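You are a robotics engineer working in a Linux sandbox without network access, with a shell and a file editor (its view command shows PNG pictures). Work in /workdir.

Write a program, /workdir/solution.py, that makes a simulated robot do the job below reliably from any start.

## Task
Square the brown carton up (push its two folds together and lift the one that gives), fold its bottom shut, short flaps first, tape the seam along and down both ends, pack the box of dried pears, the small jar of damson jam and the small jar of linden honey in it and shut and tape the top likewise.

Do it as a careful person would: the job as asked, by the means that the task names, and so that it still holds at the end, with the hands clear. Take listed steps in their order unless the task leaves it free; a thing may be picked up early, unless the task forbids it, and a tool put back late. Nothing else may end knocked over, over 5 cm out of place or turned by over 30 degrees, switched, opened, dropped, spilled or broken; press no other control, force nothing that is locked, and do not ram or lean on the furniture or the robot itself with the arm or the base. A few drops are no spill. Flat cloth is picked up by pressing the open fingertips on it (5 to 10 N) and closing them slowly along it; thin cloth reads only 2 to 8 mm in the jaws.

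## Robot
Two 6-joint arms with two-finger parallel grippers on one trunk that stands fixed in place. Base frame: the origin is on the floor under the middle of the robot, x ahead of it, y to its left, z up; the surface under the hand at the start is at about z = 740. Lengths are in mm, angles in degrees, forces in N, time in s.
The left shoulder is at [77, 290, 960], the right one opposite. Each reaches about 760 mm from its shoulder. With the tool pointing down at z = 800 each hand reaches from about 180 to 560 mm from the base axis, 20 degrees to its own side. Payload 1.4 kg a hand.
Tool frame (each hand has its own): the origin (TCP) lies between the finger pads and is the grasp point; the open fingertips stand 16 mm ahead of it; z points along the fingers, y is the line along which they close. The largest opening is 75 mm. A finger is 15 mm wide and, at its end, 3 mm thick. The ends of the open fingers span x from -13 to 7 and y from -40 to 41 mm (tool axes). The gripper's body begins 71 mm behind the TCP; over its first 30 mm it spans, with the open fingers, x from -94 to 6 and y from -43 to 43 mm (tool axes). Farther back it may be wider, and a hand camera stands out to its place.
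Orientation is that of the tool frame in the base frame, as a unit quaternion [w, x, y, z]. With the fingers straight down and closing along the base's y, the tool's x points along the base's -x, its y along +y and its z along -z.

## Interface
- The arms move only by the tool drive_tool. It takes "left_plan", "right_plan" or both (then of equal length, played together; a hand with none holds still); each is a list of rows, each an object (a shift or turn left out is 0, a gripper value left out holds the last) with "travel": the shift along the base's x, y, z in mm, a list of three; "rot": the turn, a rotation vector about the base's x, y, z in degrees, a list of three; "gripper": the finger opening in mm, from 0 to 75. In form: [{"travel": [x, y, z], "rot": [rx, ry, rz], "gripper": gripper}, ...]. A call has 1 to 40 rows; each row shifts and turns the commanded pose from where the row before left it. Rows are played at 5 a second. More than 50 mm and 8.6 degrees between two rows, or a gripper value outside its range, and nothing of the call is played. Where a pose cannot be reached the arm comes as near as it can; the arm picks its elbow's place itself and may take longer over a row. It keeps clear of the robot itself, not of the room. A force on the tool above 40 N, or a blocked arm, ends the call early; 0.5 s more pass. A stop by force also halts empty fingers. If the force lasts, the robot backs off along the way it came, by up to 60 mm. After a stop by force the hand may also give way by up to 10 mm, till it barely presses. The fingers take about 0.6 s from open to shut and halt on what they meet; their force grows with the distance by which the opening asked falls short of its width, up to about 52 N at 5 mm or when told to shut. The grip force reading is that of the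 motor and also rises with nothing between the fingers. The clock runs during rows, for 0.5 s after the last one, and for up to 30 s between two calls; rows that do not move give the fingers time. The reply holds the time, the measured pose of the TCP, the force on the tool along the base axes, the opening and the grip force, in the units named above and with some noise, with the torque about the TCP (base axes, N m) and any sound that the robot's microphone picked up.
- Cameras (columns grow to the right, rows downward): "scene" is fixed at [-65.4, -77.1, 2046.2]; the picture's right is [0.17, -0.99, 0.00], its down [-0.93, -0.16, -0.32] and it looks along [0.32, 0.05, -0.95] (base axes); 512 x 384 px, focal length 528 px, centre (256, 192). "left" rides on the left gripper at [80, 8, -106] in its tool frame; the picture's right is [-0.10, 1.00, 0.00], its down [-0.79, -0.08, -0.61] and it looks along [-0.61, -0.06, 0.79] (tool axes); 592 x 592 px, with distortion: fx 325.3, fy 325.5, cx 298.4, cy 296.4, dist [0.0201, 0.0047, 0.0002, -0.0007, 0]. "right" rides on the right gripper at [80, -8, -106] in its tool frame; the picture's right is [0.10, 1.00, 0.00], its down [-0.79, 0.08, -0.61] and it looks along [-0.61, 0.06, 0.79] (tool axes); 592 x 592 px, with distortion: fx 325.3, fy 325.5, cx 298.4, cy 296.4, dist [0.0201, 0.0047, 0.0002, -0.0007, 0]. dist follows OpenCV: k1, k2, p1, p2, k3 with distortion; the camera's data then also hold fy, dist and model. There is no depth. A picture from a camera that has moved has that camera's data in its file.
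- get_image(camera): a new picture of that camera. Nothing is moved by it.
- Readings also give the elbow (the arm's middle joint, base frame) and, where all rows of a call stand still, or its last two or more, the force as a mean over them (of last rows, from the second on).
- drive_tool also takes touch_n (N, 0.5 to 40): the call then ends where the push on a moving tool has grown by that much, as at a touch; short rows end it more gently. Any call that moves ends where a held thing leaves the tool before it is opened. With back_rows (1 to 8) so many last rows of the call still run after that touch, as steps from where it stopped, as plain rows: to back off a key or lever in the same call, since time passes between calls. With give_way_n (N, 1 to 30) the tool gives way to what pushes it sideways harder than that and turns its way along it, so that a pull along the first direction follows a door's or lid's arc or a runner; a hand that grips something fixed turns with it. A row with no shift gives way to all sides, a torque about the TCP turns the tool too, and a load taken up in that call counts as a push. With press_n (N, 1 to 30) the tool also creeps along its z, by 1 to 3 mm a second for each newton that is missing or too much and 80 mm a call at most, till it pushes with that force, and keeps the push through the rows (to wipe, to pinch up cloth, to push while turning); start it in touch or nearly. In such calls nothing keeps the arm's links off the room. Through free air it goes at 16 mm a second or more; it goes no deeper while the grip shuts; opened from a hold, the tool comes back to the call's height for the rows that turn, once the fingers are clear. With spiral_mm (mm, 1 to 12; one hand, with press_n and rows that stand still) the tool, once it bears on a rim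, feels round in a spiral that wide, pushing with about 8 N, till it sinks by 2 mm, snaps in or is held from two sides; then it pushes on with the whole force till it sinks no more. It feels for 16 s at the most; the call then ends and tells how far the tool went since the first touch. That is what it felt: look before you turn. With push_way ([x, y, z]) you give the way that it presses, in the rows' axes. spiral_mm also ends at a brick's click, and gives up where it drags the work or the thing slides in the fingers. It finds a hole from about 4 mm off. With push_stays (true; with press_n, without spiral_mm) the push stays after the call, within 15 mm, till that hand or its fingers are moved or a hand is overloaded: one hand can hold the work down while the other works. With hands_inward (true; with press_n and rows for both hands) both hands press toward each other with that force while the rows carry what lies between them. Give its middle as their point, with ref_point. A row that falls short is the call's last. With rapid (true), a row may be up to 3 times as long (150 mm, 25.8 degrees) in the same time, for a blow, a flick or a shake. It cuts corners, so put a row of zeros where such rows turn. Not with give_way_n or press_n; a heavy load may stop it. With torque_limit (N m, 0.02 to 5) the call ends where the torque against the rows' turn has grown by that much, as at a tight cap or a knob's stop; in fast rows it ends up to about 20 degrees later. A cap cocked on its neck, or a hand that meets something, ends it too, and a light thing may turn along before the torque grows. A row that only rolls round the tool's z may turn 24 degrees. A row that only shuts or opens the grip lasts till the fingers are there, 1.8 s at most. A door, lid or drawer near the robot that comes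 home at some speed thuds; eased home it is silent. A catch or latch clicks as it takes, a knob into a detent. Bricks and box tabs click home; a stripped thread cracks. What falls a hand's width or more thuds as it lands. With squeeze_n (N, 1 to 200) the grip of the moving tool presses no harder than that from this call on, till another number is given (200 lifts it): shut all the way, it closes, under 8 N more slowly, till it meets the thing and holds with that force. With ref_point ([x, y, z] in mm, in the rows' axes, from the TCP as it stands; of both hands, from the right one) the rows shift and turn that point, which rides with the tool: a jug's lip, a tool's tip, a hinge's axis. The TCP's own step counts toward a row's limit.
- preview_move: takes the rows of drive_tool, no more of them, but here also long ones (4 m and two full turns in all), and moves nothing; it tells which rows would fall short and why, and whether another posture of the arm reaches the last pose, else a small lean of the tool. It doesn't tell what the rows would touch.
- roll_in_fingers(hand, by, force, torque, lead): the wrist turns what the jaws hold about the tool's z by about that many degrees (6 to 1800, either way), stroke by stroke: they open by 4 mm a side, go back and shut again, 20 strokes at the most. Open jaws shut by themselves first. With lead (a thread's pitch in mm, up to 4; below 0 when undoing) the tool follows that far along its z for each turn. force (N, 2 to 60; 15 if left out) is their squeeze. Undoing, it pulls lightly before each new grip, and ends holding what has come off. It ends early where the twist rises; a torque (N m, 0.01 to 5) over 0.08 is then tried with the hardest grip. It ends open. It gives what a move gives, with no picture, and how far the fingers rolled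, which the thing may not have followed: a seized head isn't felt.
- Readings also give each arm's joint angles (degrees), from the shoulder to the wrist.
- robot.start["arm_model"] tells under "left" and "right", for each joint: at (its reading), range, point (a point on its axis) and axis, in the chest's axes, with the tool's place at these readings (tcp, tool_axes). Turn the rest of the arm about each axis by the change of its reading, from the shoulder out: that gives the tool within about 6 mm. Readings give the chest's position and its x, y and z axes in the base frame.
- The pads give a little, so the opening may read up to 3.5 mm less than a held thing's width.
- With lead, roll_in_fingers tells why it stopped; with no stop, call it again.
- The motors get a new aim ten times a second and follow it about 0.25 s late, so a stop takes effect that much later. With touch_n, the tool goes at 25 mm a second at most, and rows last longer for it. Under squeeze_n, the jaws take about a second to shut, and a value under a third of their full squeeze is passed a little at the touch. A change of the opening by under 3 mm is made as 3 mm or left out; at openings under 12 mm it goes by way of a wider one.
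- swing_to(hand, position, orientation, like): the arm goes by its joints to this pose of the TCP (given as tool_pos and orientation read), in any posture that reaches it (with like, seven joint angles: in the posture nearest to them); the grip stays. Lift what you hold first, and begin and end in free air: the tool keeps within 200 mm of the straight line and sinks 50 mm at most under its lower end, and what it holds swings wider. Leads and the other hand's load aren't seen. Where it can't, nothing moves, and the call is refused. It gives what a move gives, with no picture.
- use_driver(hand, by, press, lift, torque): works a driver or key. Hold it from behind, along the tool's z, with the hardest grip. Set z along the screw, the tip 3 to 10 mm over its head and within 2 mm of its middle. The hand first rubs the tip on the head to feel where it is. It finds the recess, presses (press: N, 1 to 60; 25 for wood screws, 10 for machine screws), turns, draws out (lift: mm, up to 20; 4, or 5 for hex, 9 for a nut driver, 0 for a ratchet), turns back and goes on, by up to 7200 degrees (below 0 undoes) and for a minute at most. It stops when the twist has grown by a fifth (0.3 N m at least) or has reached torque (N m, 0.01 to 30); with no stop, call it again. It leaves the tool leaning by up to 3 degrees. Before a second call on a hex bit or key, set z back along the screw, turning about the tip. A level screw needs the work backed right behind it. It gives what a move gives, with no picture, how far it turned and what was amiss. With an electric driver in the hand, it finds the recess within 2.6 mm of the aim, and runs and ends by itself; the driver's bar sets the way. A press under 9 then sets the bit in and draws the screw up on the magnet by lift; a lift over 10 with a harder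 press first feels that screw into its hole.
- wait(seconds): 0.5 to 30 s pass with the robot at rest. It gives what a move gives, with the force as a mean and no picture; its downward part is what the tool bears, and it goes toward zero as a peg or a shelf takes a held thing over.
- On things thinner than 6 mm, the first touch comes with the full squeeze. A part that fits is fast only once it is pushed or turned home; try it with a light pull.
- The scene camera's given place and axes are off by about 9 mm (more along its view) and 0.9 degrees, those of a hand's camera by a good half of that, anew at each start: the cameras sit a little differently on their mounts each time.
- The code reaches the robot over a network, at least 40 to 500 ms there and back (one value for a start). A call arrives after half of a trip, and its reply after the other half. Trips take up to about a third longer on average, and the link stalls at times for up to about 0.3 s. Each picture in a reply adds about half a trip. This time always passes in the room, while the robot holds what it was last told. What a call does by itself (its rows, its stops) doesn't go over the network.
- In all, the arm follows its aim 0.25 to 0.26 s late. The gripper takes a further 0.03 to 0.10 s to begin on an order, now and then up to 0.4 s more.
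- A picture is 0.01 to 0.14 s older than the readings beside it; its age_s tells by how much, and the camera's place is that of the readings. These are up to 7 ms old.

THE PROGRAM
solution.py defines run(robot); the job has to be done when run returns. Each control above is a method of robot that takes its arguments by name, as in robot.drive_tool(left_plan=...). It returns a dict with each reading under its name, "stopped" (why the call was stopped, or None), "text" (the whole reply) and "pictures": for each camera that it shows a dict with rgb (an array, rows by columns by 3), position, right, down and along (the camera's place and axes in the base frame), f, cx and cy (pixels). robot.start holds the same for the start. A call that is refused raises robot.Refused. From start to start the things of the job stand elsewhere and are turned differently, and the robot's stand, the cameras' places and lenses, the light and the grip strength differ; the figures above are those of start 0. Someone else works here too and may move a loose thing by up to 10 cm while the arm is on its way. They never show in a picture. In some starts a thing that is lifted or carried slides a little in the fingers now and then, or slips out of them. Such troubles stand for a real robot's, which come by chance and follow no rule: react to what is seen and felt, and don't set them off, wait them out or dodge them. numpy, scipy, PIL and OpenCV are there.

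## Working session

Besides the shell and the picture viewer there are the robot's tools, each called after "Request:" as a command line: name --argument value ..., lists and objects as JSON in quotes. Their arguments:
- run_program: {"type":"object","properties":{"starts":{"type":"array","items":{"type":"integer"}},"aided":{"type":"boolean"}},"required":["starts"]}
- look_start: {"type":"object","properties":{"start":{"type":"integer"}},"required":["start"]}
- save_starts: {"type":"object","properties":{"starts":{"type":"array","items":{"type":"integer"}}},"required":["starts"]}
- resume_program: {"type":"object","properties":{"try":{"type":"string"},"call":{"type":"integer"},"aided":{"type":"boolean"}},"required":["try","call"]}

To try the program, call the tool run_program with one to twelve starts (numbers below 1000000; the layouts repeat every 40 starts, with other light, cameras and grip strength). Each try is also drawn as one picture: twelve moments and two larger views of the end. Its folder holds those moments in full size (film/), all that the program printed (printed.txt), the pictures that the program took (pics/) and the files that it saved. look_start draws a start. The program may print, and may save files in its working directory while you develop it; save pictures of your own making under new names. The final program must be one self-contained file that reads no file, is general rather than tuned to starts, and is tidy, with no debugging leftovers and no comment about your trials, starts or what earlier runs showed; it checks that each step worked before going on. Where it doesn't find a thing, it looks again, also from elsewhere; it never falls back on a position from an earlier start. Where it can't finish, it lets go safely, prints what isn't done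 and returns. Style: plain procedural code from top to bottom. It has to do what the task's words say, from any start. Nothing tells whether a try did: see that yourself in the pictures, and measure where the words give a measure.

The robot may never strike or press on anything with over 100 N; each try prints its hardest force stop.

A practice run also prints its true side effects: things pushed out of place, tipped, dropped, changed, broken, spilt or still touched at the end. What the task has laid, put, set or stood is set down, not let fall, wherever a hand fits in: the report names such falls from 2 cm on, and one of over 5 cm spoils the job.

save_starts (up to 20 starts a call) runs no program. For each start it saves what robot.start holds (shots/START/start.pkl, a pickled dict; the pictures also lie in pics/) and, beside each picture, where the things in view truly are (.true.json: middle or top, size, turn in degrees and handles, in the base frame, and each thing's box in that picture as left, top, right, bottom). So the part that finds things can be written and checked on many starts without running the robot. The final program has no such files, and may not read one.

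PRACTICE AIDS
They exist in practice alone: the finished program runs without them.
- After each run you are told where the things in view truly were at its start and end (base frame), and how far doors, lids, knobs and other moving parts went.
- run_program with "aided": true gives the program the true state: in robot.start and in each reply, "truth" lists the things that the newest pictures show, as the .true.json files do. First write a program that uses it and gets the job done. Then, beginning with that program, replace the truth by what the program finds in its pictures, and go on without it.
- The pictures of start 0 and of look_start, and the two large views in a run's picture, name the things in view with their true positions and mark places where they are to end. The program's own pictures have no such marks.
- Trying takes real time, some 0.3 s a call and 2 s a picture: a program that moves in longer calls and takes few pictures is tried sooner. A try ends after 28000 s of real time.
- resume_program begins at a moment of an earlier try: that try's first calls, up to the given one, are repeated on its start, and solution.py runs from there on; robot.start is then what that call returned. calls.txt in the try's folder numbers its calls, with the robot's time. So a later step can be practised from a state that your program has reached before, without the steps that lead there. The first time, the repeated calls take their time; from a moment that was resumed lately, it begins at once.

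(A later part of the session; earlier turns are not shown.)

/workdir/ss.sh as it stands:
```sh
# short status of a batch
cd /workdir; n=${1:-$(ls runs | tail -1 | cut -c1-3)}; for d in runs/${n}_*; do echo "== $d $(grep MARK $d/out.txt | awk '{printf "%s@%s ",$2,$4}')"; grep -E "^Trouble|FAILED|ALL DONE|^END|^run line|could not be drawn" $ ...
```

Request:
run_program --starts '[16,25,11,5,22,0,8,36]' --aided true

```text
start 16: the program ran to its end; ended at 1051 s after 466 calls; force stops 0; side effects: none; picture: runs/079_start16/film.png
truly, at the start (base frame, mm): box of dried pears middle [673.0, 39.0, 770.0], turned -23.0 degrees; brown carton inside top [541.0, -253.0, 813.0], turned -128.0 degrees; small jar of damson jam middle [499.0, -45.0, 776.0], turned 69.0 degrees; small jar of linden honey middle [589.0, -78.0, 776.0], turned -34.0 degrees; brown carton back bottom flap middle [422.0, -338.0, 751.0], turned to 0.0 degrees (shut 90.0, open 0.0); brown carton right bottom flap middle [406.0, -364.0, 744.0], turned to -0.0 degrees (shut 90.0, open 0.0); brown carton front bottom flap middle [508.0, -228.0, 742.0], turned to 0.0 degrees (shut 90.0, open 0.0); brown carton left bottom flap middle [529.0, -206.0, 748.0], turned to 0.0 degrees (shut 90.0, open 0.0); brown carton back wall middle [490.0, -391.0, 751.0], turned to 178.0 degrees (shut 90.0, open 0.0); brown carton left wall middle [594.0, -257.0, 748.0], turned to 2.0 degrees (shut 90.0, open 0.0); brown carton back top flap middle [558.0, -444.0, 751.0], turned to 0.0 degrees (shut 90.0, open 0.0); brown carton front top flap middle [644.0, -334.0, 742.0], turned to 0.0 degrees (shut 90.0, open 0.0); brown carton left top flap middle [659.0, -308.0, 748.0], turned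 to 0.0 degrees (shut 90.0, open 0.0)
truly, at the end (base frame, mm): brown carton middle [372.0, -118.0, 861.0], turned -49.0 degrees; box of dried pears middle [413.0, 261.0, 770.0], turned -35.0 degrees; brown carton inside top [426.0, -71.0, 906.0], turned -49.0 degrees; small jar of damson jam middle [521.0, 277.0, 776.0], turned 104.0 degrees; small jar of linden honey middle [593.0, 241.0, 776.0], turned -5.0 degrees; brown carton front bottom flap middle [394.0, -100.0, 934.0], turned to 52.9 degrees (shut 90.0, open 0.0); brown carton right bottom flap middle [473.0, -123.0, 909.0], turned to 88.6 degrees (shut 90.0, open 0.0); brown carton right wall middle [495.0, -150.0, 861.0], turned to 87.4 degrees (shut 90.0, open 0.0); brown carton front top flap middle [373.0, -118.0, 775.0], turned to 1.3 degrees (shut 90.0, open 0.0); brown carton left bottom flap middle [384.0, -25.0, 909.0], turned to 88.6 degrees (shut 90.0, open 0.0); brown carton back bottom flap middle [463.0, -47.0, 934.0], turned to 52.3 degrees (shut 90.0, open 0.0); brown carton right top flap middle [495.0, -151.0, 779.0], turned to 0.0 degrees (shut 90.0, open 0.0); brown carton left wall middle [362.0, 3.0, 861.0], turned to 87.4 degrees (shut 90.0, open 0.0); brown carton back wall middle [485.0, -29.0, 861.0], turned to 92.6 degrees (shut 90.0, open 0.0); brown carton left top flap middle [362.0, 3.0, 779.0], turned to 1.3 degrees (shut 90.0, open 0.0); folded blue t-shirt middle [530.0, 594.0, 750.0], turned -91.0 degrees
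truly, parts that move: brown carton back bottom flap turns from 90 (shut) to 0 (open) degrees: 0 at the start, -6 to 90.3 on the way, 52.3 at the end; brown carton right bottom flap turns from 90 (shut) to 0 (open) degrees: -0 at the start, -0.2 to 106.7 on the way, 88.6 at the end; brown carton front bottom flap turns from 90 (shut) to 0 (open) degrees: 0 at the start, -2.1 to 90.3 on the way, 52.9 at the end; brown carton left bottom flap turns from 90 (shut) to 0 (open) degrees: 0 at the start, -0.6 to 116.5 on the way, 88.6 at the end; brown carton back wall turns from 90 (shut) to 0 (open) degrees: 178 at the start, 45 to 178 on the way, 92.6 at the end; brown carton left wall turns from 90 (shut) to 0 (open) degrees: 2 at the start, 2 to 135 on the way, 87.4 at the end; brown carton back top flap turns from 90 (shut) to 0 (open) degrees: 0 at the start, -0.3 to 3.1 on the way, 1.2 at the end; brown carton front top flap turns from 90 (shut) to 0 (open) degrees: 0 at the start, -0.6 to 3.2 on the way, 1.3 at the end

start 25: the program ran to its end; ended at 1483 s after 738 calls; force stops 0; side effects: none; picture: runs/079_start25/film.png
truly, at the start (base frame, mm): brown carton middle [281.0, -49.0, 742.0], turned -80.0 degrees; box of dried pears middle [419.0, 227.0, 770.0], turned -57.0 degrees; brown carton inside top [237.0, -57.0, 813.0], turned -80.0 degrees; small jar of damson jam middle [308.0, 115.0, 776.0], turned 14.0 degrees; small jar of linden honey middle [267.0, 294.0, 776.0], turned -75.0 degrees; brown carton left wall middle [276.0, -20.0, 748.0], turned to 2.0 degrees (shut 90.0, open 0.0); brown carton left bottom flap middle [195.0, -34.0, 748.0], turned to 0.0 degrees (shut 90.0, open 0.0); brown carton front bottom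 flap middle [196.0, -64.0, 742.0], turned to 0.0 degrees (shut 90.0, open 0.0); brown carton left top flap middle [357.0, -5.0, 748.0], turned to 0.0 degrees (shut 90.0, open 0.0); brown carton front top flap middle [366.0, -34.0, 742.0], turned to 0.0 degrees (shut 90.0, open 0.0); brown carton back wall middle [305.0, -187.0, 751.0], turned to 178.0 degrees (shut 90.0, open 0.0); brown carton back bottom flap middle [220.0, -202.0, 751.0], turned to 0.0 degrees (shut 90.0, open 0.0); brown carton back top flap middle [391.0, -172.0, 751.0], turned to 0.0 degrees (shut 90.0, open 0.0); carton leaflet middle [642.0, -106.0, 873.0], turned -92.0 degrees; red tape gun middle [357.0, -406.0, 769.0], turned 22.0 degrees
truly, at the end (base frame, mm): brown carton middle [447.0, -28.0, 792.0], turned -51.0 degrees; red tape gun middle [355.0, -409.0, 769.0], turned 23.0 degrees; brown carton back top flap middle [367.0, -100.0, 843.0], turned to 90.0 degrees (shut 90.0, open 0.0); brown carton right top flap middle [433.0, -128.0, 839.0], turned to 89.8 degrees (shut 90.0, open 0.0); brown carton back wall middle [339.0, -122.0, 792.0], turned to 92.7 degrees (shut 90.0, open 0.0); brown carton right wall middle [457.0, -155.0, 792.0], turned to 87.3 degrees (shut 90.0, open 0.0); brown carton front top flap middle [419.0, -50.0, 843.0], turned to 90.1 degrees (shut 90.0, open 0.0); brown carton back bottom flap middle [367.0, -100.0, 742.0], turned to 90.0 degrees (shut 90.0, open 0.0); brown carton left top flap middle [353.0, -22.0, 839.0], turned to 89.8 degrees (shut 90.0, open 0.0); brown carton left wall middle [329.0, 4.0, 792.0], turned to 87.3 degrees (shut 90.0, open 0.0); carton leaflet middle [642.0, -106.0, 873.0], turned -92.0 degrees
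truly, parts that move: brown carton left wall turns from 90 (shut) to 0 (open) degrees: 2 at the start, 2 to 135 on the way, 87.3 at the end; brown carton left bottom flap turns from 90 (shut) to 0 (open) degrees: 0 at the start, -1.2 to 115.6 on the way, 89.7 at the end; brown carton front bottom flap turns from 90 (shut) to 0 (open) degrees: 0 at the start, -1.5 to 90.3 on the way, 90 at the end; brown carton left top flap turns from 90 (shut) to 0 (open) degrees: 0 at the start, -0.9 to 106 on the way, 89.8 at the end; brown carton front top flap turns from 90 (shut) to 0 (open) degrees: 0 at the start, -1.8 to 90.3 on the way, 90.1 at the end; brown carton back wall turns from 90 (shut) to 0 (open) degrees: 178 at the start, 45 to 178 on the way, 92.7 at the end; brown carton back bottom flap turns from 90 (shut) to 0 (open) degrees: 0 at the start, -5.1 to 90.3 on the way, 90 at the end; brown carton back top flap turns from 90 (shut) to 0 (open) degrees: 0 at the start, -1.1 to 90.4 on the way, 90 at the end

start 11: the program ran to its end; ended at 1667 s after 816 calls; force stops 0; side effects: none; picture: runs/079_start11/film.png
truly, at the start (base frame, mm): brown carton middle [354.0, -98.0, 742.0], turned -139.0 degrees; box of dried pears middle [453.0, 167.0, 770.0], turned 57.0 degrees; brown carton inside top [325.0, -64.0, 813.0], turned -139.0 degrees; small jar of damson jam middle [347.0, 149.0, 776.0], turned -115.0 degrees; small jar of linden honey middle [240.0, 175.0, 776.0], turned -166.0 degrees; brown carton back bottom flap middle [192.0, -124.0, 751.0], turned to 0.0 degrees (shut 90.0, open 0.0); brown carton front bottom flap middle [298.0, -32.0, 742.0], turned to 0.0 degrees (shut 90.0, open 0.0); brown carton left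 bottom flap middle [323.0, -16.0, 748.0], turned to 0.0 degrees (shut 90.0, open 0.0); brown carton back wall middle [249.0, -189.0, 751.0], turned to 178.0 degrees (shut 90.0, open 0.0); brown carton left wall middle [377.0, -78.0, 748.0], turned to 2.0 degrees (shut 90.0, open 0.0); brown carton back top flap middle [305.0, -255.0, 751.0], turned to 0.0 degrees (shut 90.0, open 0.0); brown carton front top flap middle [411.0, -163.0, 742.0], turned to 0.0 degrees (shut 90.0, open 0.0); brown carton left top flap middle [431.0, -140.0, 748.0], turned to 0.0 degrees (shut 90.0, open 0.0); brown carton right top flap middle [280.0, -271.0, 744.0], turned to -0.0 degrees (shut 90.0, open 0.0); red tape gun middle [372.0, -410.0, 769.0], turned 23.0 degrees
truly, at the end (base frame, mm): brown carton middle [470.0, -21.0, 792.0], turned -53.0 degrees; red tape gun middle [374.0, -413.0, 769.0], turned 22.0 degrees; brown carton back top flap middle [387.0, -91.0, 843.0], turned to 90.2 degrees (shut 90.0, open 0.0); brown carton back wall middle [359.0, -113.0, 792.0], turned to 92.5 degrees (shut 90.0, open 0.0); brown carton right top flap middle [453.0, -121.0, 839.0], turned to 89.9 degrees (shut 90.0, open 0.0); brown carton right wall middle [476.0, -148.0, 792.0], turned to 87.5 degrees (shut 90.0, open 0.0); brown carton front top flap middle [441.0, -43.0, 843.0], turned to 90.3 degrees (shut 90.0, open 0.0); brown carton back bottom flap middle [387.0, -91.0, 742.0], turned to 90.0 degrees (shut 90.0, open 0.0); brown carton left top flap middle [375.0, -13.0, 839.0], turned to 89.9 degrees (shut 90.0, open 0.0); brown carton left wall middle [353.0, 14.0, 792.0], turned to 87.5 degrees (shut 90.0, open 0.0); carton leaflet middle [669.0, -221.0, 873.0], turned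 -90.0 degrees
truly, parts that move: brown carton back bottom flap turns from 90 (shut) to 0 (open) degrees: 0 at the start, -8.5 to 90.3 on the way, 90 at the end; brown carton front bottom flap turns from 90 (shut) to 0 (open) degrees: 0 at the start, -1.5 to 90.4 on the way, 90 at the end; brown carton left bottom flap turns from 90 (shut) to 0 (open) degrees: 0 at the start, 0 to 112.4 on the way, 89.7 at the end; brown carton back wall turns from 90 (shut) to 0 (open) degrees: 178 at the start, 45 to 178 on the way, 92.5 at the end; brown carton left wall turns from 90 (shut) to 0 (open) degrees: 2 at the start, 2 to 135 on the way, 87.5 at the end; brown carton back top flap turns from 90 (shut) to 0 (open) degrees: 0 at the start, -0.5 to 90.3 on the way, 90.2 at the end; brown carton front top flap turns from 90 (shut) to 0 (open) degrees: 0 at the start, -1.5 to 90.3 on the way, 90.3 at the end; brown carton left top flap turns from 90 (shut) to 0 (open) degrees: 0 at the start, -0.5 to 105.2 on the way, 89.9 at the end

start 5: the program ran to its end; ended at 1781 s after 937 calls; force stops 0; side effects: none; picture: runs/079_start5/film.png
truly, at the start (base frame, mm): brown carton middle [378.0, -231.0, 742.0], turned -99.0 degrees; box of dried pears middle [614.0, 20.0, 770.0], turned 104.0 degrees; brown carton inside top [334.0, -223.0, 813.0], turned -99.0 degrees; small jar of damson jam middle [474.0, -70.0, 776.0], turned 139.0 degrees; small jar of linden honey middle [370.0, 62.0, 776.0], turned 175.0 degrees; brown carton left bottom flap middle [302.0, -188.0, 748.0], turned to 0.0 degrees (shut 90.0, open 0.0); brown carton front bottom flap middle [293.0, -217.0, 742.0], turned to 0.0 degrees (shut 90.0, open 0.0); brown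 carton left wall middle [383.0, -201.0, 748.0], turned to 2.0 degrees (shut 90.0, open 0.0); brown carton back bottom flap middle [270.0, -355.0, 751.0], turned to 0.0 degrees (shut 90.0, open 0.0); brown carton back wall middle [355.0, -369.0, 751.0], turned to 178.0 degrees (shut 90.0, open 0.0); brown carton left top flap middle [464.0, -214.0, 748.0], turned to 0.0 degrees (shut 90.0, open 0.0); brown carton front top flap middle [463.0, -245.0, 742.0], turned to 0.0 degrees (shut 90.0, open 0.0); brown carton back top flap middle [441.0, -383.0, 751.0], turned to 0.0 degrees (shut 90.0, open 0.0); folded green t-shirt middle [427.0, 590.0, 771.0], turned -89.0 degrees; folded blue t-shirt middle [430.0, 595.0, 750.0], turned -91.0 degrees
truly, at the end (base frame, mm): brown carton middle [449.0, -39.0, 792.0], turned 25.0 degrees; red tape gun middle [434.0, -455.0, 769.0], turned 51.0 degrees; brown carton left top flap middle [421.0, -129.0, 839.0], turned to 89.9 degrees (shut 90.0, open 0.0); brown carton left wall middle [390.0, -146.0, 792.0], turned to 87.3 degrees (shut 90.0, open 0.0); brown carton back top flap middle [500.0, -134.0, 843.0], turned to 90.3 degrees (shut 90.0, open 0.0); brown carton back wall middle [515.0, -166.0, 792.0], turned to 92.7 degrees (shut 90.0, open 0.0); brown carton front top flap middle [464.0, -71.0, 843.0], turned to 90.3 degrees (shut 90.0, open 0.0); folded green t-shirt middle [427.0, 590.0, 771.0], turned -89.0 degrees; folded blue t-shirt middle [430.0, 595.0, 750.0], turned -91.0 degrees; brown carton right top flap middle [542.0, -75.0, 839.0], turned to 89.9 degrees (shut 90.0, open 0.0); brown carton right wall middle [574.0, -59.0, 792.0], turned to 87.3 degrees (shut 90.0, open 0.0)
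truly, parts that move: brown carton left bottom flap turns from 90 (shut) to 0 (open) degrees: 0 at the start, -0.1 to 113.3 on the way, 89.7 at the end; brown carton front bottom flap turns from 90 (shut) to 0 (open) degrees: 0 at the start, -2.2 to 90.4 on the way, 90 at the end; brown carton left wall turns from 90 (shut) to 0 (open) degrees: 2 at the start, 2 to 135 on the way, 87.3 at the end; brown carton back bottom flap turns from 90 (shut) to 0 (open) degrees: 0 at the start, -8.5 to 90.3 on the way, 90 at the end; brown carton back wall turns from 90 (shut) to 0 (open) degrees: 178 at the start, 45 to 178 on the way, 92.7 at the end; brown carton left top flap turns from 90 (shut) to 0 (open) degrees: 0 at the start, -0.8 to 106 on the way, 89.9 at the end; brown carton front top flap turns from 90 (shut) to 0 (open) degrees: 0 at the start, -0.8 to 90.3 on the way, 90.3 at the end; brown carton back top flap turns from 90 (shut) to 0 (open) degrees: 0 at the start, -0.3 to 90.3 on the way, 90.3 at the end

start 22: the program ran to its end; ended at 171 s after 107 calls; force stops 0; side effects: none; picture: runs/079_start22/film.png
truly, at the start (base frame, mm): brown carton middle [487.0, -115.0, 742.0], turned -79.0 degrees; box of dried pears middle [614.0, 164.0, 770.0], turned -97.0 degrees; brown carton inside top [443.0, -124.0, 813.0], turned -79.0 degrees; small jar of damson jam middle [405.0, 133.0, 776.0], turned 2.0 degrees; small jar of linden honey middle [483.0, 239.0, 776.0], turned -126.0 degrees; brown carton left bottom flap middle [400.0, -101.0, 748.0], turned to 0.0 degrees (shut 90.0, open 0.0); brown carton front bottom flap middle [402.0, -132.0, 742.0], turned to 0.0 degrees (shut 90.0, open 0.0); brown carton left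 wall middle [481.0, -86.0, 748.0], turned to 2.0 degrees (shut 90.0, open 0.0); brown carton back bottom flap middle [429.0, -269.0, 751.0], turned to 0.0 degrees (shut 90.0, open 0.0); brown carton back wall middle [514.0, -252.0, 751.0], turned to 178.0 degrees (shut 90.0, open 0.0); brown carton left top flap middle [562.0, -70.0, 748.0], turned to 0.0 degrees (shut 90.0, open 0.0); brown carton front top flap middle [572.0, -98.0, 742.0], turned to 0.0 degrees (shut 90.0, open 0.0); folded green t-shirt middle [427.0, 740.0, 771.0], turned -89.0 degrees; brown carton back top flap middle [599.0, -236.0, 751.0], turned to 0.0 degrees (shut 90.0, open 0.0); folded blue t-shirt middle [430.0, 745.0, 750.0], turned -91.0 degrees
truly, at the end (base frame, mm): brown carton middle [487.0, -115.0, 742.0], turned -79.0 degrees; box of dried pears middle [561.0, 238.0, 770.0], turned -96.0 degrees; brown carton inside top [443.0, -124.0, 813.0], turned -79.0 degrees; small jar of damson jam middle [293.0, 398.0, 776.0], turned 52.0 degrees; small jar of linden honey middle [483.0, 239.0, 776.0], turned -126.0 degrees; brown carton back bottom flap middle [429.0, -269.0, 751.0], turned to 0.0 degrees (shut 90.0, open 0.0); brown carton right bottom flap middle [439.0, -298.0, 744.0], turned to -0.0 degrees (shut 90.0, open 0.0); brown carton back wall middle [514.0, -252.0, 751.0], turned to 178.0 degrees (shut 90.0, open 0.0); brown carton front bottom flap middle [402.0, -132.0, 742.0], turned to 0.0 degrees (shut 90.0, open 0.0); red tape gun middle [488.0, -511.0, 769.0], turned 22.0 degrees; brown carton left bottom flap middle [400.0, -101.0, 748.0], turned to 0.0 degrees (shut 90.0, open 0.0); brown carton left wall middle [481.0, -86.0, 748.0], turned to 2.0 degrees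 (shut 90.0, open 0.0); brown carton back top flap middle [599.0, -236.0, 751.0], turned to 0.0 degrees (shut 90.0, open 0.0); brown carton front top flap middle [572.0, -98.0, 742.0], turned to 0.0 degrees (shut 90.0, open 0.0)
truly, parts that move: brown carton left bottom flap turns from 90 (shut) to 0 (open) degrees: 0 at the start, 0 to 0 on the way, 0 at the end; brown carton front bottom flap turns from 90 (shut) to 0 (open) degrees: 0 at the start, 0 to 0 on the way, 0 at the end; brown carton left wall turns from 90 (shut) to 0 (open) degrees: 2 at the start, 2 to 2 on the way, 2 at the end; brown carton back bottom flap turns from 90 (shut) to 0 (open) degrees: 0 at the start, 0 to 0 on the way, 0 at the end; brown carton back wall turns from 90 (shut) to 0 (open) degrees: 178 at the start, 178 to 178 on the way, 178 at the end; brown carton left top flap turns from 90 (shut) to 0 (open) degrees: 0 at the start, 0 to 0 on the way, 0 at the end; brown carton front top flap turns from 90 (shut) to 0 (open) degrees: 0 at the start, 0 to 0 on the way, 0 at the end; brown carton back top flap turns from 90 (shut) to 0 (open) degrees: 0 at the start, 0 to 0 on the way, 0 at the end

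start 0: the program ran to its end; ended at 1715 s after 778 calls; force stops 0; side effects: none; picture: runs/079_start0/film.png
truly, at the start (base frame, mm): brown carton middle [322.0, -118.0, 742.0], turned -3.0 degrees; box of dried pears middle [477.0, 220.0, 770.0], turned 63.0 degrees; brown carton inside top [320.0, -163.0, 813.0], turned -3.0 degrees; small jar of damson jam middle [380.0, 163.0, 776.0], turned 171.0 degrees; small jar of linden honey middle [363.0, 263.0, 776.0], turned 80.0 degrees; brown carton left wall middle [292.0, -117.0, 748.0], turned to 2.0 degrees (shut 90.0, open 0.0); brown carton left top flap middle [296.0, -34.0, 748.0], turned to 0.0 degrees (shut 90.0, open 0.0); brown carton front top flap middle [326.0, -32.0, 742.0], turned to 0.0 degrees (shut 90.0, open 0.0); brown carton left bottom flap middle [288.0, -199.0, 748.0], turned to 0.0 degrees (shut 90.0, open 0.0); brown carton front bottom flap middle [318.0, -204.0, 742.0], turned to 0.0 degrees (shut 90.0, open 0.0); brown carton back wall middle [462.0, -125.0, 751.0], turned to 178.0 degrees (shut 90.0, open 0.0); brown carton back top flap middle [466.0, -38.0, 751.0], turned to 0.0 degrees (shut 90.0, open 0.0); brown carton back bottom flap middle [458.0, -211.0, 751.0], turned to 0.0 degrees (shut 90.0, open 0.0); carton leaflet middle [696.0, -101.0, 873.0], turned -80.0 degrees; red tape gun middle [451.0, -459.0, 769.0], turned 10.0 degrees
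truly, at the end (base frame, mm): brown carton middle [473.0, -28.0, 792.0], turned -49.0 degrees; brown carton back top flap middle [396.0, -103.0, 843.0], turned to 90.3 degrees (shut 90.0, open 0.0); brown carton back wall middle [369.0, -126.0, 792.0], turned to 92.6 degrees (shut 90.0, open 0.0); red tape gun middle [447.0, -462.0, 769.0], turned 11.0 degrees; brown carton right top flap middle [463.0, -128.0, 839.0], turned to 90.0 degrees (shut 90.0, open 0.0); brown carton right wall middle [488.0, -154.0, 792.0], turned to 87.4 degrees (shut 90.0, open 0.0); brown carton back bottom flap middle [396.0, -103.0, 742.0], turned to 90.0 degrees (shut 90.0, open 0.0); brown carton front top flap middle [446.0, -51.0, 843.0], turned to 90.3 degrees (shut 90.0, open 0.0); brown carton left top flap middle [379.0, -26.0, 839.0], turned to 90.0 degrees (shut 90.0, open 0.0); brown carton left wall middle [354.0, 0.0, 792.0], turned to 87.4 degrees (shut 90.0, open 0.0)
truly, parts that move: brown carton left wall turns from 90 (shut) to 0 (open) degrees: 2 at the start, 2 to 135 on the way, 87.4 at the end; brown carton left top flap turns from 90 (shut) to 0 (open) degrees: 0 at the start, -0.9 to 98.3 on the way, 90 at the end; brown carton front top flap turns from 90 (shut) to 0 (open) degrees: 0 at the start, -1.5 to 90.3 on the way, 90.3 at the end; brown carton left bottom flap turns from 90 (shut) to 0 (open) degrees: 0 at the start, -0.2 to 112.8 on the way, 89.7 at the end; brown carton front bottom flap turns from 90 (shut) to 0 (open) degrees: 0 at the start, -1.5 to 90.3 on the way, 90 at the end; brown carton back wall turns from 90 (shut) to 0 (open) degrees: 178 at the start, 45 to 178 on the way, 92.6 at the end; brown carton back top flap turns from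 90 (shut) to 0 (open) degrees: 0 at the start, -0.4 to 90.3 on the way, 90.3 at the end; brown carton back bottom flap turns from 90 (shut) to 0 (open) degrees: 0 at the start, -5.2 to 90.3 on the way, 90 at the end

start 8: the program ran to its end; ended at 1644 s after 891 calls; force stops 1, the hardest at 40 N; side effects: none; picture: runs/079_start8/film.png
truly, at the start (base frame, mm): brown carton middle [440.0, -29.0, 742.0], turned -86.0 degrees; box of dried pears middle [616.0, 217.0, 770.0], turned 36.0 degrees; brown carton inside top [396.0, -32.0, 813.0], turned -86.0 degrees; small jar of damson jam middle [384.0, 267.0, 776.0], turned -138.0 degrees; small jar of linden honey middle [500.0, 174.0, 776.0], turned -139.0 degrees; brown carton left bottom flap middle [356.0, -4.0, 748.0], turned to 0.0 degrees (shut 90.0, open 0.0); brown carton front bottom flap middle [354.0, -34.0, 742.0], turned to 0.0 degrees (shut 90.0, open 0.0); brown carton back bottom flap middle [363.0, -174.0, 751.0], turned to 0.0 degrees (shut 90.0, open 0.0); brown carton left wall middle [438.0, 1.0, 748.0], turned to 2.0 degrees (shut 90.0, open 0.0); brown carton back wall middle [449.0, -168.0, 751.0], turned to 178.0 degrees (shut 90.0, open 0.0); brown carton left top flap middle [521.0, 6.0, 748.0], turned to 0.0 degrees (shut 90.0, open 0.0); brown carton front top flap middle [526.0, -23.0, 742.0], turned to 0.0 degrees (shut 90.0, open 0.0); brown carton back top flap middle [535.0, -163.0, 751.0], turned to 0.0 degrees (shut 90.0, open 0.0)
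truly, at the end (base frame, mm): brown carton middle [475.0, -27.0, 792.0], turned -49.0 degrees; brown carton back top flap middle [398.0, -103.0, 843.0], turned to 90.3 degrees (shut 90.0, open 0.0); brown carton back wall middle [371.0, -127.0, 792.0], turned to 92.8 degrees (shut 90.0, open 0.0); brown carton right top flap middle [465.0, -128.0, 839.0], turned to 90.0 degrees (shut 90.0, open 0.0); red tape gun middle [504.0, -390.0, 769.0], turned 32.0 degrees; brown carton right wall middle [490.0, -154.0, 792.0], turned to 87.2 degrees (shut 90.0, open 0.0); brown carton left top flap middle [381.0, -26.0, 839.0], turned to 90.0 degrees (shut 90.0, open 0.0); brown carton back bottom flap middle [398.0, -103.0, 742.0], turned to 90.0 degrees (shut 90.0, open 0.0); brown carton front top flap middle [448.0, -51.0, 843.0], turned to 90.2 degrees (shut 90.0, open 0.0); brown carton left wall middle [356.0, 0.0, 792.0], turned to 87.2 degrees (shut 90.0, open 0.0)
truly, parts that move: brown carton left bottom flap turns from 90 (shut) to 0 (open) degrees: 0 at the start, -0.3 to 119.2 on the way, 89.7 at the end; brown carton front bottom flap turns from 90 (shut) to 0 (open) degrees: 0 at the start, -2.1 to 90.3 on the way, 90 at the end; brown carton back bottom flap turns from 90 (shut) to 0 (open) degrees: 0 at the start, -8.5 to 90.3 on the way, 90 at the end; brown carton left wall turns from 90 (shut) to 0 (open) degrees: 2 at the start, 2 to 135 on the way, 87.2 at the end; brown carton back wall turns from 90 (shut) to 0 (open) degrees: 178 at the start, 45 to 178 on the way, 92.8 at the end; brown carton left top flap turns from 90 (shut) to 0 (open) degrees: 0 at the start, -0.6 to 99.6 on the way, 90 at the end; brown carton front top flap turns from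 90 (shut) to 0 (open) degrees: 0 at the start, -1.5 to 90.3 on the way, 90.2 at the end; brown carton back top flap turns from 90 (shut) to 0 (open) degrees: 0 at the start, -5.5 to 90.3 on the way, 90.3 at the end

start 36: the program ran to its end; ended at 1756 s after 899 calls; force stops 0; side effects: none; picture: runs/079_start36/film.png
truly, at the start (base frame, mm): brown carton middle [396.0, -208.0, 742.0], turned -76.0 degrees; box of dried pears middle [406.0, 32.0, 770.0], turned -81.0 degrees; brown carton inside top [352.0, -219.0, 813.0], turned -76.0 degrees; small jar of damson jam middle [570.0, -117.0, 776.0], turned -27.0 degrees; small jar of linden honey middle [272.0, 84.0, 776.0], turned 138.0 degrees; brown carton back bottom flap middle [345.0, -365.0, 751.0], turned to 0.0 degrees (shut 90.0, open 0.0); brown carton front bottom flap middle [312.0, -229.0, 742.0], turned to 0.0 degrees (shut 90.0, open 0.0); brown carton left bottom flap middle [308.0, -199.0, 748.0], turned to 0.0 degrees (shut 90.0, open 0.0); brown carton back wall middle [429.0, -344.0, 751.0], turned to 178.0 degrees (shut 90.0, open 0.0); brown carton left wall middle [389.0, -179.0, 748.0], turned to 2.0 degrees (shut 90.0, open 0.0); brown carton back top flap middle [513.0, -324.0, 751.0], turned to 0.0 degrees (shut 90.0, open 0.0); brown carton front top flap middle [480.0, -188.0, 742.0], turned to 0.0 degrees (shut 90.0, open 0.0); brown carton left top flap middle [469.0, -160.0, 748.0], turned to 0.0 degrees (shut 90.0, open 0.0); red tape gun middle [403.0, -588.0, 769.0], turned -12.0 degrees; carton leaflet middle [778.0, -313.0, 873.0], turned -93.0 degrees
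truly, at the end (base frame, mm): brown carton middle [475.0, -20.0, 792.0], turned -51.0 degrees; brown carton back top flap middle [395.0, -93.0, 843.0], turned to 89.7 degrees (shut 90.0, open 0.0); brown carton back wall middle [368.0, -115.0, 792.0], turned to 92.5 degrees (shut 90.0, open 0.0); brown carton right top flap middle [462.0, -120.0, 839.0], turned to 89.9 degrees (shut 90.0, open 0.0); brown carton right wall middle [486.0, -147.0, 792.0], turned to 87.5 degrees (shut 90.0, open 0.0); brown carton front top flap middle [448.0, -43.0, 843.0], turned to 90.2 degrees (shut 90.0, open 0.0); brown carton back bottom flap middle [395.0, -93.0, 742.0], turned to 90.0 degrees (shut 90.0, open 0.0); brown carton left top flap middle [381.0, -15.0, 839.0], turned to 89.9 degrees (shut 90.0, open 0.0); red tape gun middle [406.0, -590.0, 769.0], turned -12.0 degrees; brown carton left wall middle [357.0, 11.0, 792.0], turned to 87.5 degrees (shut 90.0, open 0.0)
truly, parts that move: brown carton back bottom flap turns from 90 (shut) to 0 (open) degrees: 0 at the start, -7.3 to 90.3 on the way, 90 at the end; brown carton front bottom flap turns from 90 (shut) to 0 (open) degrees: 0 at the start, -1.5 to 90.3 on the way, 90 at the end; brown carton left bottom flap turns from 90 (shut) to 0 (open) degrees: 0 at the start, 0 to 112.3 on the way, 89.7 at the end; brown carton back wall turns from 90 (shut) to 0 (open) degrees: 178 at the start, 45 to 178 on the way, 92.5 at the end; brown carton left wall turns from 90 (shut) to 0 (open) degrees: 2 at the start, 2 to 135 on the way, 87.5 at the end; brown carton back top flap turns from 90 (shut) to 0 (open) degrees: 0 at the start, -0.9 to 90.3 on the way, 89.7 at the end; brown carton front top flap turns from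 90 (shut) to 0 (open) degrees: 0 at the start, -1.5 to 90.3 on the way, 90.2 at the end; brown carton left top flap turns from 90 (shut) to 0 (open) degrees: 0 at the start, -0.8 to 105.4 on the way, 89.9 at the end
```

```bash
cd /workdir; ./ss.sh
```

```text
== runs/079_start0 m0@46 m1@78 m2@128 m3@221 m4@296 m5@380 m6@420 m7@460 m8@490 m9@518 m10@613 m11@666 m12@750 m13@778 
1 ALL DONE
1 END call 778 t=1715 cpu=53
== runs/079_start11 m0@46 m1@89 m2@135 m3@226 m4@299 m5@386 m6@425 m7@465 m8@495 m9@528 m10@635 m11@684 m12@791 m13@816 
1 ALL DONE
1 END call 816 t=1666 cpu=56
== runs/079_start16 m0@45 m1@105 m2@184 m3@283 
1 Trouble in squaring the carton up: a move was stopped (stopped in row 3 (left hand): the arm was blocked (hand on something outside); the commanded po
1 The left hand could not be drawn back: a move was stopped (stopped in row 4 (left hand): the arm was blocked; the commanded pose is now the measured o
3 Trouble in taping one half of the bottom: the gun could not be taken hold of.
1 FAILED taping one half of the bottom
1 END call 466 t=1051 cpu=55
== runs/079_start22 m0@44 
3 Trouble in making room: the left hand finds no way to its work.
1 FAILED making room
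1 END call 107 t=170 cpu=20
== runs/079_start25 m0@44 m1@73 m2@114 m3@204 m4@263 m5@343 m6@380 m7@416 m8@447 m9@492 m10@590 m11@638 m12@715 m13@738 
1 ALL DONE
1 END call 738 t=1483 cpu=52
== runs/079_start36 m0@44 m1@94 m2@138 m3@233 m4@313 m5@406 m6@445 m7@491 m8@520 m9@551 m10@667 m11@724 m12@875 m13@899 
1 ALL DONE
1 END call 899 t=1756 cpu=55
== runs/079_start5 m0@99 m1@168 m2@210 m3@313 m4@391 m5@493 m6@528 m7@584 m8@621 m9@669 m10@766 m11@817 
1 Trouble in finding the things: the right hand cannot reach [ 524. -288.  828.].
1 Trouble in taping the other half of the top: a move was stopped (left hand out of reach, approached as far as the arm can: row 15 (row 15: the arm wou
1 Trouble in taping the other half of the top: a move was stopped (left hand out of reach, approached as far as the arm can: row 16 (row 16: the arm wou
1 The left hand could not be drawn back: a move was stopped (left hand out of reach, approached as far as the arm can: row 1 (row 1: the arm would meet 
1 Trouble in taping the other half of the top: a move was stopped (left hand out of reach, approached as far as the arm can: row 16 (row 16: the arm wou
1 FAILED taping the other half of the top
1 END call 937 t=1780 cpu=60
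== runs/079_start8 m0@44 m1@81 m2@161 m3@259 m4@333 m5@436 m6@478 m7@533 m8@575 m9@613 m10@710 m11@767 m12@864 m13@891 
1 Trouble in squaring the carton up: a move was stopped (stopped in row 4 (left hand): the force on the tool passed its limit at 40 N (the readings are 
1 ALL DONE
1 END call 891 t=1643 cpu=55
```

```bash
cd /workdir && cp -r dev dev_bak079; grep -hE " (aim|end|top|seam|taped) |heard|inside|flip" runs/079_start25/out.txt | sed -E 's/ L e.*//' | cut -c1-150 | awk '/heard/{gsub(/ +! [0-9]+ heard:/,"");printf " <%s>",$0;next}{printf "\n%s",$0}'
```

```text
239 aim [0. 5. 3.] < rip>
241 end 1 read [116.   3. -44.] true [115.   3. -43.] < rip> < rip>
243 top 2 read [91. -1. 15.] true [91. -1. 15.] < rip, rip> < rip>
246 seam read [-32.  -4.  17.] true [-35.  -0.  15.] < snap>
262 taped [0 0 0 1 1 1 1 1]
316 aim [0. 3. 4.] < rip>
321 end 1 read [116.   4. -43.] true [115.   5. -41.] < rip> < rip>
323 top 2 read [93. -2. 15.] true [91. -0. 17.] < rip, rip> < rip>
326 seam read [-31.  -3.  17.] true [-35.  -0.  16.] < snap>
342 taped [1 1 1 1 1 1 1 1]
375 flip 180/121 180/121 180/122 178/193 13/89 11/86 0/74 0/63 0/56 0/54 0/52 0/52
415 inside pears [372.8  28.8 144.6] [-1.1 -9.5 34. ] 0
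446 inside n jam [436.9  85.    0. ] [-55.3  12.8  43. ] 0
491 inside honey [353.1 -30.7   0. ] [60.8  4.  43. ] 0
611 aim [-0.  3.  5.] < rip>
616 end 1 read [116.   5. -44.] true [117.   9. -45.] < rip> < rip>
618 top 2 read [93. -3. 13.] true [92. -0. 13.] < rip, rip> < rip>
621 seam read [-29.  -7.  15.] true [-30.  -4.  12.] < snap>
637 taped [0 0 1 1 1 1 1 1]
689 aim [0. 0. 6.] < rip>
693 end 1 read [116.   5. -42.] true [114.   9. -41.] < rip> < rip>
695 top 2 read [90. -4. 14.] true [90. -3. 13.] < rip, rip> < rip>
698 seam read [-31.  -6.  15.] true [-34.  -4.  13.] < snap>
714 taped [1 1 1 1 1 1 1 1]
```

View /workdir/runs/079_start25/film.png

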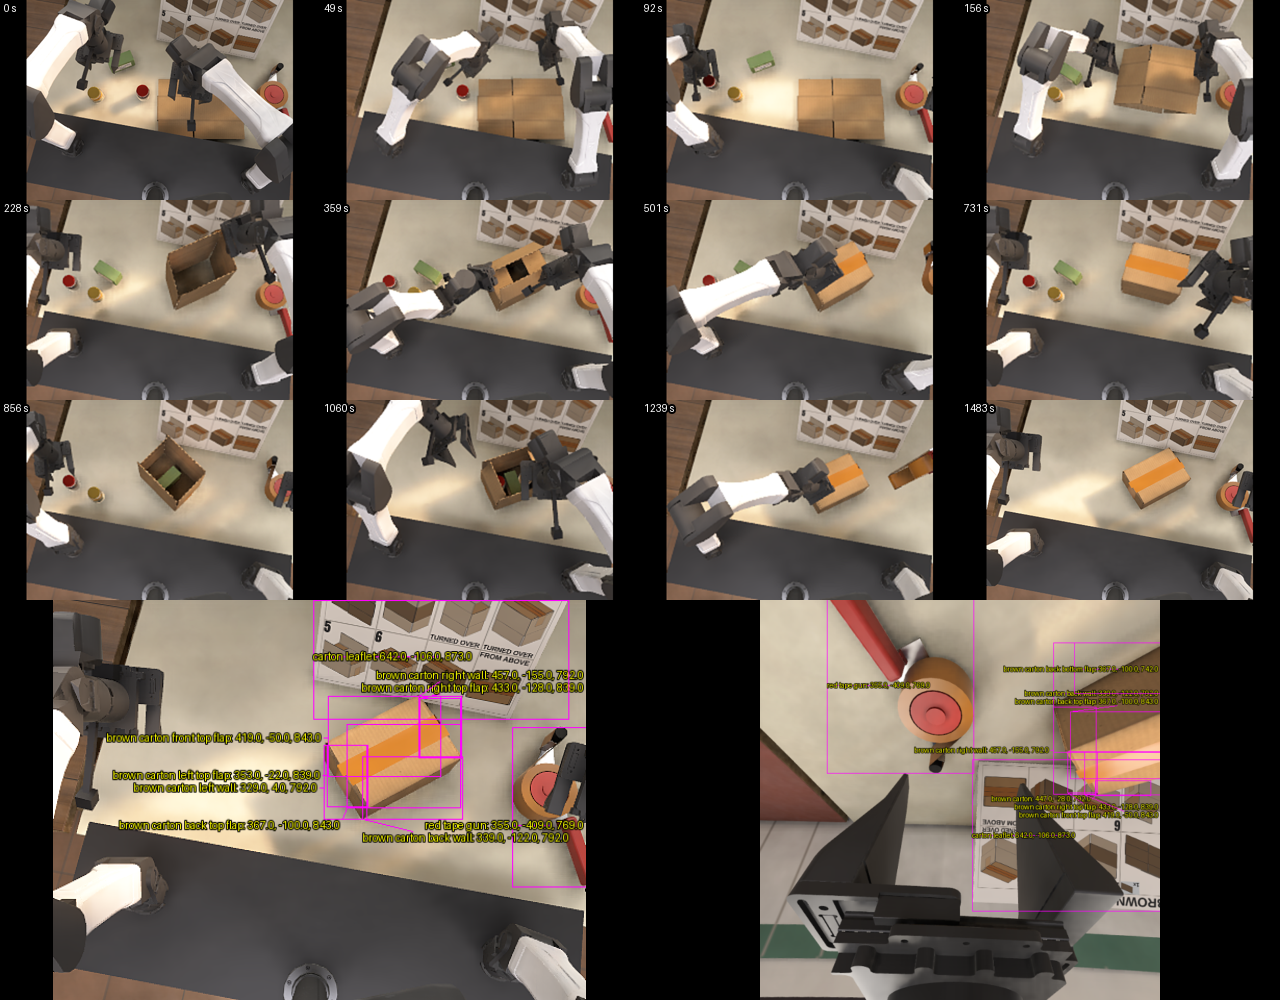

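```bash
cd /workdir && cat > tp.sh <<'E'
# taping summary of a batch
cd /workdir; n=${1:-$(ls runs | tail -1 | cut -c1-3)}; for d in runs/${n}_*; do echo -n "== ${d#runs/}"; grep -hE " (held|aim|end|top|seam|taped) |heard" $d/out.txt | sed -E 's/ L e.*//; s/read \[[^]]*\] true//; s/\.//g; s/ +/ /g;s/\[ /[/' | awk '/heard/{gsub(/ ! [0-9]+ heard: /,"");gsub(/rip,? ?/,"r");gsub(/snap/,"s");printf " %s",$0;next}/held/{printf "\n";next}/taped/{gsub(/ /,"");sub(/.*taped/,"");printf " %s",$0;next}{$1="";printf "%s",$0}'; echo; done
E
chmod +x tp.sh; ./tp.sh | grep -v "^$" | grep -A4 -E "start(0|11|36|5|8)"; echo; sed -n '/MARK m11/,$p' runs/079_start5/out.txt | cut -c1-260 | head -30;  sed -n '/MARK m11/,/held/p' runs/079_start36/out.txt | cut -c1-60
```

```text
== 079_start0
 aim [0 1 -3] r end 1 [114 7 -39] r top 2 [93 -2 16] rr r seam [-33 1 16] s [00011111]
 aim [0 4 2] r end 1 [115 3 -45] r r top 2 [91 -1 16] rr r seam [-31 0 15] s [11111111]
 aim [0 4 -5] r end 1 [115 3 -42] r r top 2 [94 -6 11] rr r seam [-29 -7 12] s [00111111]
 aim [0 4 0] r end 1 [114 1 -45] r r top 2 [92 -3 12] rr r seam [-26 -1 12] s [11111111]
== 079_start11
 aim [-0 1 13] aim [0 -1 -1] r end 1 [115 12 -42] r r top 2 [92 11 16] rr r seam [-32 7 16] s [00111111]
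 aim [-0 2 10] r end 1 [115 11 -46] r r top 2 [93 8 16] rr r seam [-32 3 16] s [11111111]
 aim [0 1 11] r end 1 [115 7 -44] r r top 2 [91 -3 12] rr r seam [-33 -4 13] s [00111111]
 aim [0 7 10] aim [0 -1 -1] r end 1 [115 6 -46] r r top 2 [91 -3 13] rr r seam [-36 -1 13] s [11111111]
--
== 079_start36
 aim [0 -8 4] r end 1 [115 7 -40] r r top 2 [77 -4 15] rr r seam [-43 -1 16] s [00111111]
 aim [-0 -8 6] r end 1 [114 4 -40] r r top 2 [75 -5 16] rr r seam [-46 -4 16] s [11111111]
 aim [-0 -7 3] r end 1 [115 7 -42] r r top 2 [84 -3 12] rr r seam [-35 -1 12] s [00111111]
 aim [0 -7 6] r s, r end 1 [115 6 -43] r r top 2 [82 -3 13] rr r seam [-37 1 13] s [11111111]
== 079_start5
 aim [0 2 4] r end 1 [116 5 -38] r r top 2 [89 0 15] rr r seam [-32 -0 15] s [00011111]
 aim [-0 2 4] r end 1 [114 8 -40] r r top 2 [90 -2 15] rr r seam [-33 -2 16] s [11111111]
 aim [0 5 6] r end 1 [114 8 -40] r r top 2 [91 -2 12] rr r seam [-29 -2 12] s [00111111]
== 079_start8
 aim [0 7 0] r end 1 [115 0 -41] r r top 2 [93 -6 15] rr r seam [-26 -5 15] s [00111111]
 aim [0 6 0] r end 1 [116 2 -40] r r top 2 [94 -7 15] rr rr seam [-27 -6 15] s [11111111]
 aim [-0 -3 1] r end 1 [115 9 -38] r r top 2 [92 -3 12] r r seam [-27 -2 13] s [00111111]
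 aim [-0 -4 3] r end 1 [114 5 -38] r r top 2 [88 -7 12] rr r seam [-27 -2 12] s [11111111]

MARK m11 call 817 t=1539 C[357, -123, 792] y124 t90 Kt90 ft90 lt90 rt90 lw87
821 standing [414 -83 126  90] 0.95 err [-0.3 -2.8  1.5] 
832 standing [448 -88  81  90] 0.96 err [-2.5 -0.6  0.3] 
850 standing [456 -84  47  90] 0.95 err [-3.8 -1.1  0.6] 
857 standing [468 -94  33  90] 0.95 err [-3.4 -1.1  0.3] 
867 standing [ 468 -140  -62   90] 0.82 err [-13.6 -37.3 -87.1] C[449, -39, 792] y25 t90 Kt90 ft90 lt89 rt89 lw87
871 standing [ 478 -104   26   90] 0.92 err [-3.7 -2.   0.8] 
   ! 877 left hand out of reach, approached as far as the arm can: row 15 (row 15: the arm would meet the other arm; short by 29.0 mm and 1.0 degrees)
Trouble in taping the other half of the top: a move was stopped (left hand out of reach, approached as far as the arm can: row 15 (row 15: the arm would meet the other arm; short by 29.0 mm and 1.0 degrees)).
877 tape line 1527 turn_carton line 1231 steer line 1082 travel line 766 L e0,0,0 F-5,4,-1 g0 R e-1,0,-1 F-6,-3,-1 g0 C[449, -39, 792] y25 t90 Kt90 ft90 lt89 rt89 lw87
893 standing [ 479 -105   27   90] 0.94 err [-3.  -2.1  1.5] 
   ! 899 left hand out of reach, approached as far as the arm can: row 16 (row 16: the arm would meet the other arm; short by 29.0 mm and 1.0 degrees)
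Trouble in taping the other half of the top: a move was stopped (left hand out of reach, approached as far as the arm can: row 16 (row 16: the arm would meet the other arm; short by 29.0 mm and 1.0 degrees)).
899 tape line 1527 turn_carton line 1231 steer line 1082 travel line 766 L e0,0,0 F-3,5,-2 g0 R e-3,0,-7 F-6,-2,0 g0 C[449, -39, 792] y25 t90 Kt90 ft90 lt89 rt89 lw87
   ! 902 left hand out of reach, approached as far as the arm can: row 1 (row 1: the arm would meet the other arm; short by 19.0 mm and 1.0 degrees)
The left hand could not be drawn back: a move was stopped (left hand out of reach, approached as far as the arm can: row 1 (row 1: the arm would meet the other arm; short by 19.0 mm and 1.0 degrees)).
916 standing [ 479 -105   26   90] 0.94 err [-3.3 -2.6  1.1] 
   ! 925 left hand out of reach, approached as far as the arm can: row 16 (row 16: the arm would meet the other arm; short by 31.0 mm and 1.0 degrees)
Trouble in taping the other half of the top: a move was stopped (left hand out of reach, approached as far as the arm can: row 16 (row 16: the arm would meet the other arm; short by 31.0 mm and 1.0 degrees)).
925 tape line 1527 turn_carton line 1231 steer line 1082 travel line 766 L e0,0,0 F-3,5,-2 g0 R e1,-1,2 F-5,-2,0 g0 C[449, -39, 792] y25 t90 Kt90 ft90 lt89 rt89 lw87
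FAILED taping the other half of the top
END call 937 t=1780 cpu=60
MARK m11 call 724 t=1399 C[346, -113, 792] y126 t90 Kt89 ft9
728 standing [401 -70 126  90] 0.95 err [-1.3 -1.8 -0.2] 
746 standing [419 -70  98  90] 0.94 err [-3.2 -1.4  0.5] 
762 standing [416 -77  37  90] 0.95 err [-4.8 -0.4  1.1] 
771 standing [435 -90  23  90] 0.94 err [-4.9 -0.1  0.6] 
787 standing [407 -92 -15  90] 0.95 err [-2.8 -0.7  0.4] 
805 standing [408 -84 -29  90] 0.95 err [-2.5 -0.4 -0.1] 
822 standing [420 -68 -51  90] 0.95 err [-1.2 -0.9  0.2] 
836 pick gun [ 422. -443.   51.] err [-0.6 -4.4]
837 gun [194.6  21.4  -2.6] [199.6 -10.2] L e2,-7,-3 F-3,0,-
840 gun [193.2  21.1  -2.6] [194.2  -5.2] L e2,-7,-2 F-2,0,0
845 held L e-12,9,-2 F-2,1,20 g55 R e-9,3,-6 F3,-1,-4 g22 C[
```

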